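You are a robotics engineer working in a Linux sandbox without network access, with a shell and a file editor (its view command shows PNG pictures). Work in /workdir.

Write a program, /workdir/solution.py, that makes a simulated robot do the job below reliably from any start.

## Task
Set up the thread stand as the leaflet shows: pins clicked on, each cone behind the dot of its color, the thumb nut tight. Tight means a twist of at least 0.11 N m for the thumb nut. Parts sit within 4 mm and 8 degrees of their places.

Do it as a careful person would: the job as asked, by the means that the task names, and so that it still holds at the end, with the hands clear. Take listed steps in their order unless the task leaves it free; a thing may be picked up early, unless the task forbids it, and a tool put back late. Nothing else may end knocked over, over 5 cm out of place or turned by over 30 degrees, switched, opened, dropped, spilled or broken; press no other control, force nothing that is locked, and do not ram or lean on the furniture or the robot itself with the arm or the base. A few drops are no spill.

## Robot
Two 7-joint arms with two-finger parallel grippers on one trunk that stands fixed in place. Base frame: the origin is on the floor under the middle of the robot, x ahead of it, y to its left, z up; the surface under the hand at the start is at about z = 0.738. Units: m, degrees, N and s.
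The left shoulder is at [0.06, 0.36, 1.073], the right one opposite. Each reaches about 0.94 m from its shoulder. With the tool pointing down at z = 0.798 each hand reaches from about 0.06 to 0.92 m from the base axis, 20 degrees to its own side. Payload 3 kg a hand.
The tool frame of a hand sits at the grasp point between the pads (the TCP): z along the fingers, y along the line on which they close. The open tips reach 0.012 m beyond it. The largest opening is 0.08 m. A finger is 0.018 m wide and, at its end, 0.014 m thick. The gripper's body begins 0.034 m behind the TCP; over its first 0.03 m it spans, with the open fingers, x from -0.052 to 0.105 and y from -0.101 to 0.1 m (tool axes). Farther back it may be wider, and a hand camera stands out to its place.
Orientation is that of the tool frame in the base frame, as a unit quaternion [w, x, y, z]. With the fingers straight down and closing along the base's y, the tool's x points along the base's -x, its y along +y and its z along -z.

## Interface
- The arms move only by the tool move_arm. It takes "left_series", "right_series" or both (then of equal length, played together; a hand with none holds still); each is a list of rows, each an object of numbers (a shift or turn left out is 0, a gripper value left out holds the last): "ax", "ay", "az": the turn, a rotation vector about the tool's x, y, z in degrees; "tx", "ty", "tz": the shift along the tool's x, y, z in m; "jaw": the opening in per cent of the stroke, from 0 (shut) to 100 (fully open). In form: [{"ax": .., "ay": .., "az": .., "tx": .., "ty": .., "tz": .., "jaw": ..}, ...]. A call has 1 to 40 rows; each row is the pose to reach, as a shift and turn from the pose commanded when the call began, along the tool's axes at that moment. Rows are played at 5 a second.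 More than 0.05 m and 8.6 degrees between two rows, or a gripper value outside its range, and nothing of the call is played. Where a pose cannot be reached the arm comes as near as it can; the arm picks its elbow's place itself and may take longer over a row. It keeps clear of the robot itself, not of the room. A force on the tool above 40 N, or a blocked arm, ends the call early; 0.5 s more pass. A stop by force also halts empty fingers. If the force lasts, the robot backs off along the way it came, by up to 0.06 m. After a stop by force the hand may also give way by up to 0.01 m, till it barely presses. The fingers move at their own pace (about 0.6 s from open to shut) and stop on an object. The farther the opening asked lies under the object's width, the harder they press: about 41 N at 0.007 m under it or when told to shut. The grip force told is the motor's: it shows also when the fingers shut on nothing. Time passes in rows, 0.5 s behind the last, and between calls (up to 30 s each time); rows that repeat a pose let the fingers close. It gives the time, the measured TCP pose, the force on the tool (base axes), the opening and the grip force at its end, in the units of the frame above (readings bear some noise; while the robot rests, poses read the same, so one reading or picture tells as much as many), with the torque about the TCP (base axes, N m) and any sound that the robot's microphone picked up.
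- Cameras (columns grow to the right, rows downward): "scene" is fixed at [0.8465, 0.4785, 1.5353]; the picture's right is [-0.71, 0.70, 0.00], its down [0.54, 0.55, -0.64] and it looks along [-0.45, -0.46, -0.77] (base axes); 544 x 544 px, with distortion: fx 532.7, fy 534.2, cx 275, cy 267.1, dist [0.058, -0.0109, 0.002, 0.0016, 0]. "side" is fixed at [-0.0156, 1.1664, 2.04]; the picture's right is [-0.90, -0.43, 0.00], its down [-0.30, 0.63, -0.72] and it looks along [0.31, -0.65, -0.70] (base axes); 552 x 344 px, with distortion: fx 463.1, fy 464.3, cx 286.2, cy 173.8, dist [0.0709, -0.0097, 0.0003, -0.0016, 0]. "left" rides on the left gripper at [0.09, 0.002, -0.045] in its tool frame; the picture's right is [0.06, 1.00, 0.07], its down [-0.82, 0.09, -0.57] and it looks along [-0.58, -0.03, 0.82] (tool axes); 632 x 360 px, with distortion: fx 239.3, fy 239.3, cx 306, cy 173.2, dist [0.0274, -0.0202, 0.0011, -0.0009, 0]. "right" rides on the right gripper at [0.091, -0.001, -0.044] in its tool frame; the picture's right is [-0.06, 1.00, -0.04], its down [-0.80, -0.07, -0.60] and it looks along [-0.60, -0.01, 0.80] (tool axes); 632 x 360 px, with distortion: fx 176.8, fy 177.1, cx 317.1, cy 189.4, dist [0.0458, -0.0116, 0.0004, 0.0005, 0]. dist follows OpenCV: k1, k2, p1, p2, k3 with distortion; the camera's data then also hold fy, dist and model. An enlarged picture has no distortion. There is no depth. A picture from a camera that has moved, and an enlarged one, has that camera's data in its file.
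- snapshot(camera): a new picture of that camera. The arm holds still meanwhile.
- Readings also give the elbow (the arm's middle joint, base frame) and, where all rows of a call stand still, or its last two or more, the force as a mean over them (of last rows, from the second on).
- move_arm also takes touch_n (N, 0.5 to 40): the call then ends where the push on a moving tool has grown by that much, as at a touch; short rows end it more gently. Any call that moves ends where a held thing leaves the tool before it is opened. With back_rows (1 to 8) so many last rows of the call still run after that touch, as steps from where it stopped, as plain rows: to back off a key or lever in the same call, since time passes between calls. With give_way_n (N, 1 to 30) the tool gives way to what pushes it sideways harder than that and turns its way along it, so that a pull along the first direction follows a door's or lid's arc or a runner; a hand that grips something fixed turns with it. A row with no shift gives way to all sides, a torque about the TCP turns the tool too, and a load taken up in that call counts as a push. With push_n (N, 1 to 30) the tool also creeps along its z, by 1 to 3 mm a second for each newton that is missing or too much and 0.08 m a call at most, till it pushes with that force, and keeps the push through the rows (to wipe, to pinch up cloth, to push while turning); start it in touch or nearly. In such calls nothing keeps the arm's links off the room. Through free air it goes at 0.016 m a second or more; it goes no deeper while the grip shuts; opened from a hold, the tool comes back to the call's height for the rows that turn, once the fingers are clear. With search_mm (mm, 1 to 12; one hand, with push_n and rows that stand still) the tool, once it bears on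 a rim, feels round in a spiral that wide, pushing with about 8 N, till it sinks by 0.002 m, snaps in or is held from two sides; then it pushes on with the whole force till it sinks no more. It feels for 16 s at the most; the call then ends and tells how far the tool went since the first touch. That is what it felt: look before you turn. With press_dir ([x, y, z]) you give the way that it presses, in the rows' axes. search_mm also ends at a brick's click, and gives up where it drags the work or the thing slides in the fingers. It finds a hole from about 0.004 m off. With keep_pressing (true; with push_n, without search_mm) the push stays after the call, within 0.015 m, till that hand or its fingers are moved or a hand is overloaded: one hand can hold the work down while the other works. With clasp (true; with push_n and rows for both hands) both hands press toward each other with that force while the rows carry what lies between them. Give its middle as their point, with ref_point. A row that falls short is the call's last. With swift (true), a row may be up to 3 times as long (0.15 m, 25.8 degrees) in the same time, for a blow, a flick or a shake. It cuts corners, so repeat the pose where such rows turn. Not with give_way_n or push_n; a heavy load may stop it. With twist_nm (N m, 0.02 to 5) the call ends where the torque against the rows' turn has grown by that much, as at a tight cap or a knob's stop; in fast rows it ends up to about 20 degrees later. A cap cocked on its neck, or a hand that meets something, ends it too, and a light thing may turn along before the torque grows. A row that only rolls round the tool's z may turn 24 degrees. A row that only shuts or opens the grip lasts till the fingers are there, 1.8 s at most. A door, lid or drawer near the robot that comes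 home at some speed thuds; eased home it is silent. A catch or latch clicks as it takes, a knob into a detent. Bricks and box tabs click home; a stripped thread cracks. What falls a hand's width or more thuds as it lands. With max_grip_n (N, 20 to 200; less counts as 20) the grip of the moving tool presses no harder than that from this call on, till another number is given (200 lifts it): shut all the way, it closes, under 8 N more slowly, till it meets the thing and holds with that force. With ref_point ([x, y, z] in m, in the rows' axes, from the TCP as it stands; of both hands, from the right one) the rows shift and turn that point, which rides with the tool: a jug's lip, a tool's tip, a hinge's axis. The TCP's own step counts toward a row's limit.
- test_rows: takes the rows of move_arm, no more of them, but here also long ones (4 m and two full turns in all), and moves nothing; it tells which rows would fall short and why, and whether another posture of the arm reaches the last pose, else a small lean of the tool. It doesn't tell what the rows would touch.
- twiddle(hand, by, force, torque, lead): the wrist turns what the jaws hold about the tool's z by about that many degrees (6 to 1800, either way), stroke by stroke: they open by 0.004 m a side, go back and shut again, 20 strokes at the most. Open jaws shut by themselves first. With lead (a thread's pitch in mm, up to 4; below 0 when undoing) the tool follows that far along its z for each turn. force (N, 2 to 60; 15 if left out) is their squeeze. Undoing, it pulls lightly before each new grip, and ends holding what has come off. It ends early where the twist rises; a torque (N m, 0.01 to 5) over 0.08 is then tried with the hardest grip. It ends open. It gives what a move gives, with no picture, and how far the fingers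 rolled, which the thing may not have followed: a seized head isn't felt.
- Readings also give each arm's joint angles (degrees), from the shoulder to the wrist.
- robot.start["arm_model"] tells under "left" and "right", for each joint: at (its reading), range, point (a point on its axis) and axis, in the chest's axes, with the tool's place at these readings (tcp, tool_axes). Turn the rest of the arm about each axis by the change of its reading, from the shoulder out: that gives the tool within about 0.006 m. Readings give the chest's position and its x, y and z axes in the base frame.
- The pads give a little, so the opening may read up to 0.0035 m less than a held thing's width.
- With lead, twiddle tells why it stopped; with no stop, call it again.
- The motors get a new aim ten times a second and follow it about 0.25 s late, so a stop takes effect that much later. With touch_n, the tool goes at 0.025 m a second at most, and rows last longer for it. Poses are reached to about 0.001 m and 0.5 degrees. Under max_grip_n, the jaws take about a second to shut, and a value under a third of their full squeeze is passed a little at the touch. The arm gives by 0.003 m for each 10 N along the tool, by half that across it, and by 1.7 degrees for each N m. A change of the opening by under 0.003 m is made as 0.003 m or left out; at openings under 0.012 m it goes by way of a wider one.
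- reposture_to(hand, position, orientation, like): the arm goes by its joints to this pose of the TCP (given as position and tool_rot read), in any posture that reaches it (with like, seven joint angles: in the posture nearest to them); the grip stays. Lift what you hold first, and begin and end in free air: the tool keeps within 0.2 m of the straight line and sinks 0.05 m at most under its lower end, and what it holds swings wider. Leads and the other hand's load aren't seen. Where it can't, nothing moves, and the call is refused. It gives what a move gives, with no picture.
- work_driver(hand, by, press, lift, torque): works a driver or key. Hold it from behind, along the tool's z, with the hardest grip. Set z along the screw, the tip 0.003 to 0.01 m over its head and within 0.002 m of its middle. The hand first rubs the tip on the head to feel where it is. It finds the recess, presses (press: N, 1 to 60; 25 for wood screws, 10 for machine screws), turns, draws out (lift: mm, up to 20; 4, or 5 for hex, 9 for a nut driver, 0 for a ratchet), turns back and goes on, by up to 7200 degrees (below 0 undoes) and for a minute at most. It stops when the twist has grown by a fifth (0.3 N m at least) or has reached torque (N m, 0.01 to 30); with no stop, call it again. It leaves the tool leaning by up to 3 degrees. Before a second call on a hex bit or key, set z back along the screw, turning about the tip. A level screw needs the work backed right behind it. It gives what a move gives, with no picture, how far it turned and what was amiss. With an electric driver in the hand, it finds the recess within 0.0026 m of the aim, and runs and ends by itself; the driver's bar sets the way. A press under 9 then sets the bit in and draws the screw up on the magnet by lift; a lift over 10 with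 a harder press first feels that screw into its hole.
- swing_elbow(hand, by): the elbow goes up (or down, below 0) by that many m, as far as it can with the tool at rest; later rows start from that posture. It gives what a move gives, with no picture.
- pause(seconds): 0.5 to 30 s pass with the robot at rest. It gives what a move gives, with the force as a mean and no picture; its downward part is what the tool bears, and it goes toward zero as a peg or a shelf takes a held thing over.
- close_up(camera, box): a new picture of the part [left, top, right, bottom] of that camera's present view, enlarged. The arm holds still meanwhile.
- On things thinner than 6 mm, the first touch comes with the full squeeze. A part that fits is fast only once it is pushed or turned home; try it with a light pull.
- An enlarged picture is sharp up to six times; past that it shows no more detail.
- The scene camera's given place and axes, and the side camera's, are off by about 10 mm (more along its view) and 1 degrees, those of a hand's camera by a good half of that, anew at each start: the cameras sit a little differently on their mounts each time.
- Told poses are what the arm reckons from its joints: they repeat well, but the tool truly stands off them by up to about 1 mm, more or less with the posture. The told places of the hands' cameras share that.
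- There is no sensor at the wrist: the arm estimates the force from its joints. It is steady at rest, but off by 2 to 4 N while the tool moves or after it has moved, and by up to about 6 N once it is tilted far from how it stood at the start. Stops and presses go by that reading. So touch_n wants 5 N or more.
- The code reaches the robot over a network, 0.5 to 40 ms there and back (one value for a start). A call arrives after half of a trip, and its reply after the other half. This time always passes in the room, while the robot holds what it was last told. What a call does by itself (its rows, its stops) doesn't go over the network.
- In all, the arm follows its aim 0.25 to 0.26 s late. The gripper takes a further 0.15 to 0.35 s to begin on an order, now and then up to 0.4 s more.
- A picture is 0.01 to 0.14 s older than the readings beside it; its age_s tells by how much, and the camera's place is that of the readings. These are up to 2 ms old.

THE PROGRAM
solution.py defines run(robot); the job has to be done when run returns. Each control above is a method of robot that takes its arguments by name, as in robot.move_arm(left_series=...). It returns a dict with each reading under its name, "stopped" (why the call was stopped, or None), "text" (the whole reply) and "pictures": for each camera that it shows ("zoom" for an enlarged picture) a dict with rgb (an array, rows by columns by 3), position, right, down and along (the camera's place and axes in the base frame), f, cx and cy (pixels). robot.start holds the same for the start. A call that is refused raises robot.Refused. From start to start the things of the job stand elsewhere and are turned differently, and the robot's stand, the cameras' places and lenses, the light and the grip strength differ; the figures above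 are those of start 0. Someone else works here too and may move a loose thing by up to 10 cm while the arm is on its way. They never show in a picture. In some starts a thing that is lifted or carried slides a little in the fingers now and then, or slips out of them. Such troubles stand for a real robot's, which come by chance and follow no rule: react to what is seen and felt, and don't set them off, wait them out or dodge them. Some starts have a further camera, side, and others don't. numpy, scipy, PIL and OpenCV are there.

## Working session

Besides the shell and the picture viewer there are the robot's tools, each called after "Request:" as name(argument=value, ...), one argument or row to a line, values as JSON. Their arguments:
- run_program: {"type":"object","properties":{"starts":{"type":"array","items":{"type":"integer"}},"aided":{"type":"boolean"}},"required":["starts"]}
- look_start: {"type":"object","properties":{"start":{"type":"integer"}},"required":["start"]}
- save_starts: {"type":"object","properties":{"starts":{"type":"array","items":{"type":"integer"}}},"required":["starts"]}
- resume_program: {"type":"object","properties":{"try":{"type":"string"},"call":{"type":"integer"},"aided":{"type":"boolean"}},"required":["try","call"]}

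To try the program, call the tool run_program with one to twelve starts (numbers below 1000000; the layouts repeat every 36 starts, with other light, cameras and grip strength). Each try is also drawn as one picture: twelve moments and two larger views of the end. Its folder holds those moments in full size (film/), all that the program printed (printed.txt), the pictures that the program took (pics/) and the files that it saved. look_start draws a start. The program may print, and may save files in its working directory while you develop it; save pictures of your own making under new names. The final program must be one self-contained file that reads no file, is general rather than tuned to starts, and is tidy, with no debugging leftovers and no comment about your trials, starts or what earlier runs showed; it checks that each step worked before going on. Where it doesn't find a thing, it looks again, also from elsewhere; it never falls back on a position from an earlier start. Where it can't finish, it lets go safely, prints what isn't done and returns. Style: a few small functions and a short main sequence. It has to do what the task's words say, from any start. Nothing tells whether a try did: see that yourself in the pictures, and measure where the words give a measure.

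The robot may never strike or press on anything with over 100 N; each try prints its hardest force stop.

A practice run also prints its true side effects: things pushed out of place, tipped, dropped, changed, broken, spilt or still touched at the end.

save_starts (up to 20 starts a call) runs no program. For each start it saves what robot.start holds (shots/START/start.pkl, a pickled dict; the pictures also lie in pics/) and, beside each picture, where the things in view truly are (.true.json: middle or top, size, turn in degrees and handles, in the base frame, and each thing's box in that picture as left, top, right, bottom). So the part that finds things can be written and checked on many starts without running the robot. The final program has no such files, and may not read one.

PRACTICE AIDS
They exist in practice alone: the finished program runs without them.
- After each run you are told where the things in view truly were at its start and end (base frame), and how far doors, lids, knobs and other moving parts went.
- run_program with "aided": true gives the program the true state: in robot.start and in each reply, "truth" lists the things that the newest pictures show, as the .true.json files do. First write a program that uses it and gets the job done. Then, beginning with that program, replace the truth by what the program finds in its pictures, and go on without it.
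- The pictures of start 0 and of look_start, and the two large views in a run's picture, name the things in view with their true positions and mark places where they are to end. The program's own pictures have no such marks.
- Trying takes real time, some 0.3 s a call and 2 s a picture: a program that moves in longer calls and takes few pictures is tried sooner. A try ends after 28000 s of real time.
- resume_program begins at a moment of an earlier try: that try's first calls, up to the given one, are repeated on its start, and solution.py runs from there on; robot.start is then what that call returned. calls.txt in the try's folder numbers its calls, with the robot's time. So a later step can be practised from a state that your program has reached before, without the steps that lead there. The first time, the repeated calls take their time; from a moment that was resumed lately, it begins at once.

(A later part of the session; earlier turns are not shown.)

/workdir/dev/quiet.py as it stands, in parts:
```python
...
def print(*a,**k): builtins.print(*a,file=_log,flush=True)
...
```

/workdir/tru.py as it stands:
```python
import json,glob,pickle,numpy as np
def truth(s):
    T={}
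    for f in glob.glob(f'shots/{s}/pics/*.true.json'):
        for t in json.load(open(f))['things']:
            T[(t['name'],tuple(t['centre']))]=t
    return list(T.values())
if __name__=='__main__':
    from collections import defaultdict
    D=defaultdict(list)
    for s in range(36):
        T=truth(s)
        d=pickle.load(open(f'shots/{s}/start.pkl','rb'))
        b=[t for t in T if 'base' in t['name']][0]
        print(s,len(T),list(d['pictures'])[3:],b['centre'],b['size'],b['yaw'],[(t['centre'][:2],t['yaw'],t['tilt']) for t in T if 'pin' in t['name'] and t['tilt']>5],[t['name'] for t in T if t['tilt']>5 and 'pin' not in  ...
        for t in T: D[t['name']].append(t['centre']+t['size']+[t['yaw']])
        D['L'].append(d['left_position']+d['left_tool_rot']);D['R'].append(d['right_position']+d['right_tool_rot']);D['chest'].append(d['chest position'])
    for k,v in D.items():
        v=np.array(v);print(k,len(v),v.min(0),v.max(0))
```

```bash
cd /workdir && ls && ls dev runs && wc -l dev/*.py solution.py && cat dev/vis0.py dev/base0.py dev/quiet.py
```

```text
dev
mont.py
pics
runs
shots
solution.py
start0
tru.py
dev:
ba.py
base0.py
e1.py
e2.py
e3.py
e4.py
geo1.py
geo2.py
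geo3.py
geo4.py
kin1.py
kin2.py
mount0.pkl
pnp.pkl
quiet.py
scene0.pkl
show.py
vis0.py

runs:
002_start0
004_start0
005_start0
005_start14
006_start0
007_start0
   33 dev/ba.py
   56 dev/base0.py
   35 dev/e1.py
   17 dev/e2.py
   78 dev/e3.py
   43 dev/e4.py
   10 dev/geo1.py
   22 dev/geo2.py
   14 dev/geo3.py
   35 dev/geo4.py
   24 dev/kin1.py
   17 dev/kin2.py
    7 dev/quiet.py
   11 dev/show.py
   82 dev/vis0.py
  106 solution.py
  590 total
import pickle,cv2,numpy as np
from base0 import *
from ba import told
from scipy.optimize import least_squares
def solid(z0,z1,r0,r1=None,a=0,b=None,x=0,y=0,rims=3):
    return np.r_[np.array([x,y,a,a if b is None else b,z0,z1,r0,r0 if r1 is None else r1])/1000,rims]
def mark(z,r,**k): return solid(z,z,r,rims=1,**k)
def gap(S,P):
    x,y,a,b,z0,z1,r0,r1,_=S[S[:,5]>S[:,4]].T
    dx,dy,z=abs(P[...,:1]-x)-a,abs(P[...,1:2]-y)-b,P[...,2:]
    side=np.hypot(np.maximum(dx,0),np.maximum(dy,0))+np.minimum(np.maximum(dx,dy),0)-r0-(r1-r0)*np.clip((z-z0)/(z1-z0),0,1)
    ends=np.maximum(z0-z,z-z1)
    return (np.hypot(np.maximum(side,0),np.maximum(ends,0))+np.minimum(np.maximum(side,ends),0)).min(-1)
A=(np.arange(96)+.5)*np.pi/48;U=np.c_[np.cos(A),np.sin(A)]
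def verts(S):
    V=np.zeros((len(S),2,96,3))
    V[...,:2]=S[:,None,None,:2]+np.sign(U)*S[:,None,None,2:4]+U*S[:,6:8,None,None]
    V[...,2]=S[:,4:6,None];return V
def samples(S,eye,step):
    V=verts(S);I=np.arange(V.size//3).reshape(V.shape[:3]);E=[]
    for s,v,i in zip(S,V,I):
        for k in(0,1):
            if int(s[8])>>k&1:E+=list(zip(i[k],np.roll(i[k],-1)))
        if s[5]>s[4]:
            front=(np.cross(np.roll(v[0],-1,0)-v[0],v[1]-v[0])*(eye-v[0])).sum(1)>0
            E+=list(i.T[front!=np.roll(front,1)])
    E=np.array(E);V=V.reshape(-1,3);l=np.linalg.norm(V[E[:,1]]-V[E[:,0]],axis=1);c=np.cumsum(l);t=np.arange(step/2,c[-1],step);k=np.searchsorted(c,t)
    E=E[k];w=((c[k]-t)/l[k])[:,None];P=V[E[:,0]]*w+V[E[:,1]]*(1-w)
    ray=eye-P;ray/=np.linalg.norm(ray,axis=1)[:,None]
    ok=gap(S,P[:,None]+ray[:,None]*np.geomspace(5e-4,.15,30)[:,None]).min(1)>-1e-4
    return E[ok],w[ok]
def pts(S,E,w):
    V=verts(S).reshape(-1,3);return V[E[:,0]]*w+V[E[:,1]]*(1-w)
def proj(p,C,T,P):
    M=inv(C)@T;q=P@M[:3,:3].T+M[:3,3];return q[:,:2]/q[:,2:]*p['f']+[p['cx'],p['cy']]
def match(p,C,T,S,sig):
    eye=(inv(T)@C)[:3,3];E,w=samples(S,eye,3*np.linalg.norm(eye)/p['f'])
    u=proj(p,C,T,pts(S,E,w));d=proj(p,C,T,pts(S,E,w+.01))-u;n=d[:,::-1]*[1,-1]/np.linalg.norm(d,axis=1)[:,None]
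    H,W=p['rgb'].shape[:2];ok=((u>3)&(u<[W-4,H-4])).all(1);E,w,u,n=E[ok],w[ok],u[ok],n[ok]
    if not len(u):return None
    if 'g' not in p:
        im=cv2.GaussianBlur(np.log(p['rgb'].astype('f4')+40),(0,0),.7);p['g']=[cv2.Scharr(im,-1,1,0)/32,cv2.Scharr(im,-1,0,1)/32]
    s=np.arange(-int(3*sig+2),int(3*sig+2)+.1,.5);q=(u[:,None]+n[:,None]*s[:,None]).astype('f4')
    gx,gy=[cv2.remap(g,q,None,cv2.INTER_CUBIC) for g in p['g']]
    a=np.linalg.norm(gx*n[:,None,:1]+gy*n[:,None,1:],axis=2);t=np.linalg.norm(gx*n[:,None,1:]-gy*n[:,None,:1],axis=2)
    l,m,r=a[:,:-2],a[:,1:-1],a[:,2:]
    sc=(m>l)*(m>=r)*(t[:,1:-1]<.4*m)*m**2/(m**2+.04**2)*np.exp(-s[1:-1]**2/2/sig**2)
    k=sc.argmax(1);i=np.arange(len(k));off=s[1:-1][k]+.25*(l-r)[i,k]/np.minimum((l+r-2*m)[i,k],-1e-9)
    ok=sc[i,k]>.03
    return E[ok],w[ok],(u+n*off[:,None])[ok],n[ok]
def draw(p,C,items,z=2):
    im=cv2.resize(p['rgb'],None,fx=z,fy=z,interpolation=cv2.INTER_CUBIC)
    for T,S in items:
        eye=(inv(T)@C)[:3,3];u=(proj(p,C,T,pts(S,*samples(S,eye,5*np.linalg.norm(eye)/p["f"])))+.5)*z-.5
        for x,y in u:
            if 0<=x<im.shape[1]-1 and 0<=y<im.shape[0]-1: cv2.circle(im,(int(x*16),int(y*16)),10,(255,0,255),-1,cv2.LINE_AA,4)
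    return im
def crop(im,u,z,size=600,flip=True):
    c=(u.min(0)+u.max(0))/2*z;c=np.clip(c,size/2,np.array(im.shape[1::-1])-size/2).astype(int);o=im[c[1]-size//2:c[1]+size//2,c[0]-size//2:c[0]+size//2]
    return o[::-1,::-1] if flip else o
def geofit(views,shape,g0,T0,free=(1,1,0,0,0,0),shift=1.,sigs=(8,5,3,2,1.5,1,1),out=None,z=2,rot=1e-3):
    keys=list(g0);x=np.r_[[g0[k] for k in keys],np.zeros(6+6*len(views))].astype(float);n=len(keys);x0=x.copy()
    def un(x):
        d=x[n:].reshape(-1,6)
        return np.array(shape(**dict(zip(keys,x)))),T0@pose(d[0,:3]/1e3,d[0,3:]),[C@pose(e[:3]/1e3,e[3:]) for (p,C),e in zip(views,d[1:])]
    prior=np.r_[np.ones(n)*.3,np.where(free,.05,1e3),np.tile([1/shift]*3+[1/rot]*3,len(views))]
    for it,sig in enumerate(sigs):
        S,T,Cs=un(x);Ms=[match(p,C,T,S,sig) for(p,_),C in zip(views,Cs)]
        pr=prior.copy()
        if it<1: pr[:n]=100
        def f(x):
            S,T,Cs=un(x)
            return np.concatenate([((proj(p,C,T,pts(S,m[0],m[1]))-m[2])*m[3]).sum(1) for(p,_),C,m in zip(views,Cs,Ms) if m])
        J=np.array([(f(x+e*1e-3)-f(x-e*1e-3))/2e-3 for e in np.eye(len(x))]).T
        for _ in range(6):
            r=f(x);w=1/(1+(r/(.5*sig))**2);x-=np.linalg.solve(J.T@(J*w[:,None])+np.diag(pr**2),J.T@(w*r)+pr**2*(x-x0))
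    S,T,Cs=un(x)
    print({k:round(float(v),2) for k,v in zip(keys,x)},'\n pos',(T[:3,3]*1e3).round(2),Rot.from_matrix(T[:3,:3]).as_euler('ZYX',degrees=True).round(2),'res',np.median(abs(r)).round(3),len(r))
    if out:
        ims=[crop(draw(p,C,[(T,S)],z),proj(p,C,T,verts(S).reshape(-1,3)),z,flip=p['cam'] in('left','right')) for(p,_),C in list(zip(views,Cs))[:3]]
        cv2.imwrite(out,np.hstack(ims)[...,::-1])
    return T,x[n+6:].reshape(-1,6)
import numpy as np, pickle, time
from scipy.spatial.transform import Rotation as Rot
def pose(p=(0,0,0),r=(0,0,0)):
    T=np.eye(4);T[:3,:3]=Rot.from_rotvec(r,degrees=True).as_matrix();T[:3,3]=p;return T
inv=np.linalg.inv
DOWN=pose(r=(0,180,0))
def down(p,yaw=0,tilt=0,roll=0):
    return pose(p,(0,0,yaw))@DOWN@pose(r=(0,tilt,0))@pose(r=(roll,0,0))
class Bot:
    def __init__(s,robot):
        s.robot=robot;s.r=dict(robot.start);s.log=[]
    def call(s,name,**k):
        t=time.time();r=getattr(s.robot,name)(**k);s.r.update(r);s.dt=time.time()-t;return r
    def tool(s,h):
        T=np.eye(4);T[:3,:3]=Rot.from_quat(s.r[h+'_tool_rot'],scalar_first=True).as_matrix();T[:3,3]=s.r[h+'_position'];return T
    def rows(s,h,Ts,step=.03,turn=7,jaw=None,hold=0):
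        T0=s.tool(h);A=np.eye(4);rows=[]
        for T in Ts:
            B=inv(T0)@T;rv=Rot.from_matrix(A[:3,:3].T@B[:3,:3]).as_rotvec(degrees=True);d=B[:3,3]-A[:3,3]
            n=int(max(np.linalg.norm(d)/step,np.linalg.norm(rv)/turn))+1
            for i in range(1,n+1):
                r=Rot.from_matrix(A[:3,:3]@Rot.from_rotvec(rv*i/n,degrees=True).as_matrix()).as_rotvec(degrees=True)
                row=dict(zip(['tx','ty','tz','ax','ay','az'],map(float,[*(A[:3,3]+d*i/n),*r])))
                if jaw is not None: row['jaw']=jaw
                rows.append(row)
            A=B
        return rows+[rows[-1]]*hold
    def go(s,h,*Ts,step=.03,turn=7,jaw=None,hold=0,**k):
        rows=s.rows(h,Ts,step,turn,jaw,hold)
        while len(rows)>40:
            s.call('move_arm',**{h+'_series':rows[:40]},**k);rows=s.rows(h,Ts[-1:],step,turn,jaw,hold)
        r=s.call('move_arm',**{h+'_series':rows},**k)
        E=inv(Ts[-1])@s.tool(h)
        print(h[0],'t',r['time'],'n',len(rows),'p',r[h+'_position'],'err',np.round((s.tool(h)[:3,3]-Ts[-1][:3,3])*1e3,1),np.round(Rot.from_matrix(E[:3,:3]).as_rotvec(degrees=True),2),'F',r[h+'_contact_force'],'op',r[h+'_opening'],r[h+'_gripper_force'],(r['stopped'] or '')[:70])
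        return r
    def jaw(s,h,v,**k):
        r=s.call('move_arm',**{h+'_series':[{'jaw':v}]},**k);print('jaw',v,r['time'],r[h+'_opening'],r[h+'_gripper_force'],r[h+'_contact_force']);return r
    def snap(s,c):
        p=s.call('snapshot',camera=c)['pictures'][c];s.keep(c,p);return p
    def zoom(s,c,box):
        p=s.call('close_up',camera=c,box=[float(b) for b in box])['pictures']['zoom'];s.keep(c,p);return p
    def keep(s,c,p):
        s.log.append(dict(p,cam=c,read={k:v for k,v in s.r.items() if k not in('pictures','text','arm_model')}))
    def save(s):
        pickle.dump(s.log,open('log.pkl','wb'))
    def campose(s,c):
        p=s.robot.start['pictures'][c];C=np.eye(4);C[:3]=np.c_[p['right'],p['down'],p['along'],p['position']]
        if c in('left','right'):
            T=np.eye(4);T[:3,:3]=Rot.from_quat(s.robot.start[c+'_tool_rot'],scalar_first=True).as_matrix();T[:3,3]=s.robot.start[c+'_position']
            C=s.tool(c)@inv(T)@C
        return C
    def at(s,c,P,half):
        p=s.robot.start['pictures'][c];q=(inv(s.campose(c))@[*P,1])[:3];H,W=p['rgb'].shape[:2]
        u=p['f']*q[0]/q[2]+p['cx'];v=p['f']*q[1]/q[2]+p['cy'];h=min(max(p['f']*half/q[2],H/12),H/2);w=h*W/H
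        u=np.clip(u,w,W-w);v=np.clip(v,h,H-h)
        return s.zoom(c,[u-w,v-h,u+w,v+h])
import builtins
_log=open('log.txt','w')
def print(*a,**k): builtins.print(*a,file=_log,flush=True)
KNOWN=('time','left_','right_','chest','left joints','right joints','stops so far','stopped in')
def extra(r):
    e=[l for l in r['text'].split('\n') if not l.startswith(KNOWN)]
    if e: print('      >>',e)
```

```bash
cd /workdir && cat dev/kin1.py dev/kin2.py dev/ba.py dev/show.py tru.py mont.py; python -c "
from tru import truth
for t in truth(0): print(t)
"
```

```text
from geo1 import *
from ba import dots
S=np.array(base(A=137,B=62,R=14,h=16,c=3,dy=-50,sy=-18,dr=5.9,dR=7.5,sr=5,sh=8,sc=1.1,ky=44,ka=13,kr=3,kh=22,ha=7.5,hb=6.3))
def pnp(p,C,T,sigs):
    for sig in sigs:
        m=match(p,C,T,S,sig);P=pts(S,m[0],m[1])
        f=lambda x:((proj(p,C,T@pose(x[:3]/1e3,x[3:]),P)-m[2])*m[3]).sum(1)
        x=np.zeros(6);J=np.array([(f(x+e*1e-3)-f(x-e*1e-3))/2e-3 for e in np.eye(6)]).T
        for _ in range(6):
            r=f(x);w=1/(1+(r/(.5*sig))**2);x-=np.linalg.solve(J.T@(J*w[:,None])+np.diag([1,1,1,1,1,1])*(sig>3)*np.array([1,1,30,1e3,1e3,1e2]),J.T@(w*r))
        T=T@pose(x[:3]/1e3,x[3:])
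    return inv(C)@T,np.median(abs(r))
out={}
for s in(0,14):
    L=pickle.load(open(f'../runs/005_start{s}/log.pkl','rb'));B=L[-1]['base'];T=pose(np.array(B['centre'])+[0,0,-.002],[0,0,B['yaw']])
    for h in('left','right'):
        M=np.eye(4);D=[];Ls=[p for p in L[:-1] if p['cam']==h]
        p=Ls[0];best=min((pnp(p,told(p),pose(d)@T,(10,8,5,3,2,1,1)) for d in np.random.default_rng(0).uniform(-.008,.008,(12,3))),key=lambda a:a[1])
        M=inv(told(p))@T@inv(best[0])
        for p in Ls:
            X,r=pnp(p,told(p)@M,T,(8,5,3,2,1,1,1))
            if r<.3:M=inv(told(p))@T@inv(X);D.append((told(p),X,p['read'][h+'_joint angles']))
        out[s,h]=(D,T,L[-1]['start']);print(s,h,len(D))
pickle.dump(out,open('pnp.pkl','wb'))
from base0 import *
from scipy.optimize import least_squares
np.set_printoptions(suppress=True,linewidth=150,precision=2)
out=pickle.load(open('pnp.pkl','rb'))
def fk(m,q):
    T=np.eye(4)
    for p,a,d in zip(m['point'],m['axis'],np.array(q)-m['at']):T=T@pose(p,np.array(a)*d)@pose(-np.array(p))
    E=pose(m['tcp']);E[:3,:3]=np.array(m['tool_axes']).T;return pose([0,0,1.073])@T@E
vec=lambda T:np.r_[T[:3,3]*1e3,Rot.from_matrix(T[:3,:3]).as_rotvec(degrees=True)]
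P=lambda x:pose(x[:3]/1e3,x[3:6])
for (s,h),(D,T,st) in out.items():
    m=st['arm_model'][h]
    for wj in(1e4,2):
        def f(x,raw=False):
            R=np.array([vec(inv(T@P(x[6:]))@fk(m,q+x[12:])@inv(fk(m,q))@C@P(x)@X) for C,X,q in D])
            return R if raw else np.r_[(R*[1,1,1,2,2,4]).ravel(),x[12:]*wj]
        x=least_squares(f,np.zeros(19)).x;print(s,h,'mount',x[:6],'base',x[6:12],'dq',x[12:],'\n    rms',f(x,1).std(0))
import pickle,cv2,numpy as np,sys
from scipy.optimize import least_squares
from base0 import *
def told(p):
    C=np.eye(4);C[:3]=np.c_[p['right'],p['down'],p['along'],p['position']];C[:3,:3]=Rot.from_matrix(C[:3,:3]).as_matrix();return C
def dots(p):
    g=p['rgb'].min(2);out=[]
    for th in (130,150,170):
        cs,h=cv2.findContours((g>th).astype('u1'),cv2.RETR_CCOMP,cv2.CHAIN_APPROX_NONE)
        for c,hh in zip(cs,h[0] if h is not None else []):
            if len(c)>25 and hh[3]>=0:
                e=cv2.fitEllipse(c)
                if abs(cv2.contourArea(c)/(np.pi/4*e[1][0]*e[1][1])-1)<.05: out.append(e[0])
    return np.array(out)
if __name__=='__main__':
  L=pickle.load(open('../runs/004_start0/log.pkl','rb'))
  M={}
  for cam,idx in(('left',range(22)),('right',range(38,44))):
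    P=np.array([[.466-.05,.098+y,.759] for y in(-.099,-.033,.033,.099)]);x=np.r_[np.zeros(6),P.ravel()]
    def proj(p,x):
        q=(x[6:].reshape(-1,3)-(C:=told(p)@pose(x[:3],x[3:6]))[:3,3])@C[:3,:3];return q[:,:2]/q[:,2:]*p['f']+[p['cx'],p['cy']]
    D={i:dots(L[i]) for i in idx}
    for tol in(.05,.01):
        O=[]
        for i in idx:
            if not len(D[i]):continue
            for k,u in enumerate(proj(L[i],x)):
                d=np.linalg.norm(D[i]-u,axis=1)
                if d.min()<tol*L[i]['f']:O.append((i,k,D[i][d<d.min()+1].mean(0)))
        f=lambda x:np.r_[np.concatenate([(proj(L[i],x)[k]-u)/L[i]['f']*300 for i,k,u in O]),x[:3]*10,x[3:6]*.1]
        x=least_squares(f,x,loss='soft_l1',f_scale=.3).x;print(cam,len(O),np.round(x[:3]*1e3,2),x[3:6].round(3),(x[6:].reshape(-1,3)*1e3).round(2),np.median(abs(f(x))))
    M[cam]=pose(x[:3],x[3:6])
  pickle.dump(M,open('mount0.pkl','wb'))
import sys,pickle,numpy as np,cv2
L=pickle.load(open(sys.argv[1]+'/log.pkl','rb'))
if len(sys.argv)<3: print(' '.join(f"{i}:{p['cam'][:2]}@{p['read']['time']:.0f}" for i,p in enumerate(L) if 'cam' in p));sys.exit()
cols=int(sys.argv[2]);ims=[]
for i in map(int,sys.argv[3:]):
    p=L[i];im=p['rgb']
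    if p['cam'] in('left','right'):im=im[::-1,::-1][:357,91:-91]
    else: im=cv2.resize(im,(450,450*im.shape[0]//im.shape[1]),interpolation=cv2.INTER_AREA);im=im[max(0,(len(im)-357)//2):][:357]
    o=np.zeros((357,450,3),'u1');o[:len(im)]=im;ims.append(o)
while len(ims)%cols:ims.append(ims[0]*0)
cv2.imwrite('/workdir/pics/m1.png',np.vstack([np.hstack(ims[i:i+cols]) for i in range(0,len(ims),cols)])[...,::-1])
import json,glob,pickle,numpy as np
def truth(s):
    T={}
    for f in glob.glob(f'shots/{s}/pics/*.true.json'):
        for t in json.load(open(f))['things']:
            T[(t['name'],tuple(t['centre']))]=t
    return list(T.values())
if __name__=='__main__':
    from collections import defaultdict
    D=defaultdict(list)
    for s in range(36):
        T=truth(s)
        d=pickle.load(open(f'shots/{s}/start.pkl','rb'))
        b=[t for t in T if 'base' in t['name']][0]
        print(s,len(T),list(d['pictures'])[3:],b['centre'],b['size'],b['yaw'],[(t['centre'][:2],t['yaw'],t['tilt']) for t in T if 'pin' in t['name'] and t['tilt']>5],[t['name'] for t in T if t['tilt']>5 and 'pin' not in t['name']])
        for t in T: D[t['name']].append(t['centre']+t['size']+[t['yaw']])
        D['L'].append(d['left_position']+d['left_tool_rot']);D['R'].append(d['right_position']+d['right_tool_rot']);D['chest'].append(d['chest position'])
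    for k,v in D.items():
        v=np.array(v);print(k,len(v),v.min(0),v.max(0))
import sys
from PIL import Image
out=sys.argv[1]; cols=int(sys.argv[2]); rot=int(sys.argv[3]); fs=sys.argv[4:]
ims=[Image.open(f).convert('RGB').rotate(rot) for f in fs]
w=max(i.width for i in ims);h=max(i.height for i in ims)
W=Image.new('RGB',(w*cols,h*((len(ims)+cols-1)//cols)))
for k,i in enumerate(ims): W.paste(i,((k%cols)*w,(k//cols)*h))
W.save(out)
{'name': 'thread stand base', 'centre': [0.466, 0.098, 0.765], 'size': [0.274, 0.124, 0.04], 'yaw': -89.0, 'tilt': 0, 'foot_top_z': [0.745, 0.785], 'box': [139, 18, 338, 117]}
{'name': 'cone holder', 'centre': [0.59, -0.263, 0.764], 'size': [0.037, 0.037, 0.038], 'yaw': -81.0, 'tilt': 0, 'foot_top_z': [0.745, 0.783], 'box': [34, 117, 65, 140]}
{'name': 'red thread cone', 'centre': [0.381, 0.372, 0.783], 'size': [0.047, 0.047, 0.077], 'yaw': -141.0, 'tilt': 0, 'foot_top_z': [0.745, 0.822], 'box': [429, -9, 493, 37]}
{'name': 'cone holder', 'centre': [0.383, -0.242, 0.764], 'size': [0.037, 0.037, 0.038], 'yaw': 102.0, 'tilt': 0, 'foot_top_z': [0.745, 0.783], 'box': [-24, -22, 23, 18]}
{'name': 'blue thread cone', 'centre': [0.527, 0.306, 0.783], 'size': [0.047, 0.047, 0.077], 'yaw': 96.0, 'tilt': 0, 'foot_top_z': [0.745, 0.822], 'box': [358, 105, 393, 148]}
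{'name': 'cone holder', 'centre': [0.454, -0.17, 0.764], 'size': [0.037, 0.037, 0.038], 'yaw': 141.0, 'tilt': 0, 'foot_top_z': [0.745, 0.783], 'box': [42, 35, 85, 64]}
{'name': 'yellow thread cone', 'centre': [0.432, 0.271, 0.783], 'size': [0.047, 0.047, 0.077], 'yaw': 132.0, 'tilt': 0, 'foot_top_z': [0.745, 0.822], 'box': [346, 34, 384, 78]}
{'name': 'cone holder', 'centre': [0.528, -0.231, 0.764], 'size': [0.037, 0.037, 0.038], 'yaw': 2.0, 'tilt': 0, 'foot_top_z': [0.745, 0.783], 'box': [32, 83, 71, 108]}
{'name': 'black thread cone', 'centre': [0.457, 0.379, 0.783], 'size': [0.047, 0.047, 0.077], 'yaw': -83.0, 'tilt': 0, 'foot_top_z': [0.745, 0.822], 'box': [416, 60, 468, 105]}
{'name': 'lower mast', 'centre': [0.594, -0.136, 0.801], 'size': [0.02, 0.02, 0.11], 'yaw': -89.0, 'tilt': 0, 'foot_top_z': [0.746, 0.856], 'box': [65, 133, 124, 172]}
{'name': 'upper mast', 'centre': [0.595, -0.216, 0.809], 'size': [0.017, 0.017, 0.126], 'yaw': -89.0, 'tilt': 0, 'foot_top_z': [0.746, 0.871], 'box': [14, 130, 81, 168]}
{'name': 'thread guide bar', 'centre': [0.591, 0.101, 0.758], 'size': [0.23, 0.023, 0.01], 'yaw': 82.0, 'tilt': 0, 'foot_top_z': [0.753, 0.763], 'box': [184, 129, 314, 164]}
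{'name': 'spool pin', 'centre': [0.337, 0.193, 0.754], 'size': [0.026, 0.026, 0.08], 'yaw': 57.0, 'tilt': 98, 'foot_top_z': [0.736, 0.772], 'box': [278, -81, 340, -12]}
{'name': 'spool pin', 'centre': [0.338, 0.106, 0.785], 'size': [0.026, 0.026, 0.08], 'yaw': 150.0, 'tilt': 0, 'foot_top_z': [0.745, 0.825], 'box': [213, -60, 252, -28]}
{'name': 'spool pin', 'centre': [0.338, 0.023, 0.785], 'size': [0.026, 0.026, 0.08], 'yaw': 128.0, 'tilt': 0, 'foot_top_z': [0.745, 0.825], 'box': [128, -63, 185, -31]}
{'name': 'spool pin', 'centre': [0.365, -0.045, 0.785], 'size': [0.026, 0.026, 0.08], 'yaw': 74.0, 'tilt': 0, 'foot_top_z': [0.745, 0.825], 'box': [76, -35, 139, -7]}
```

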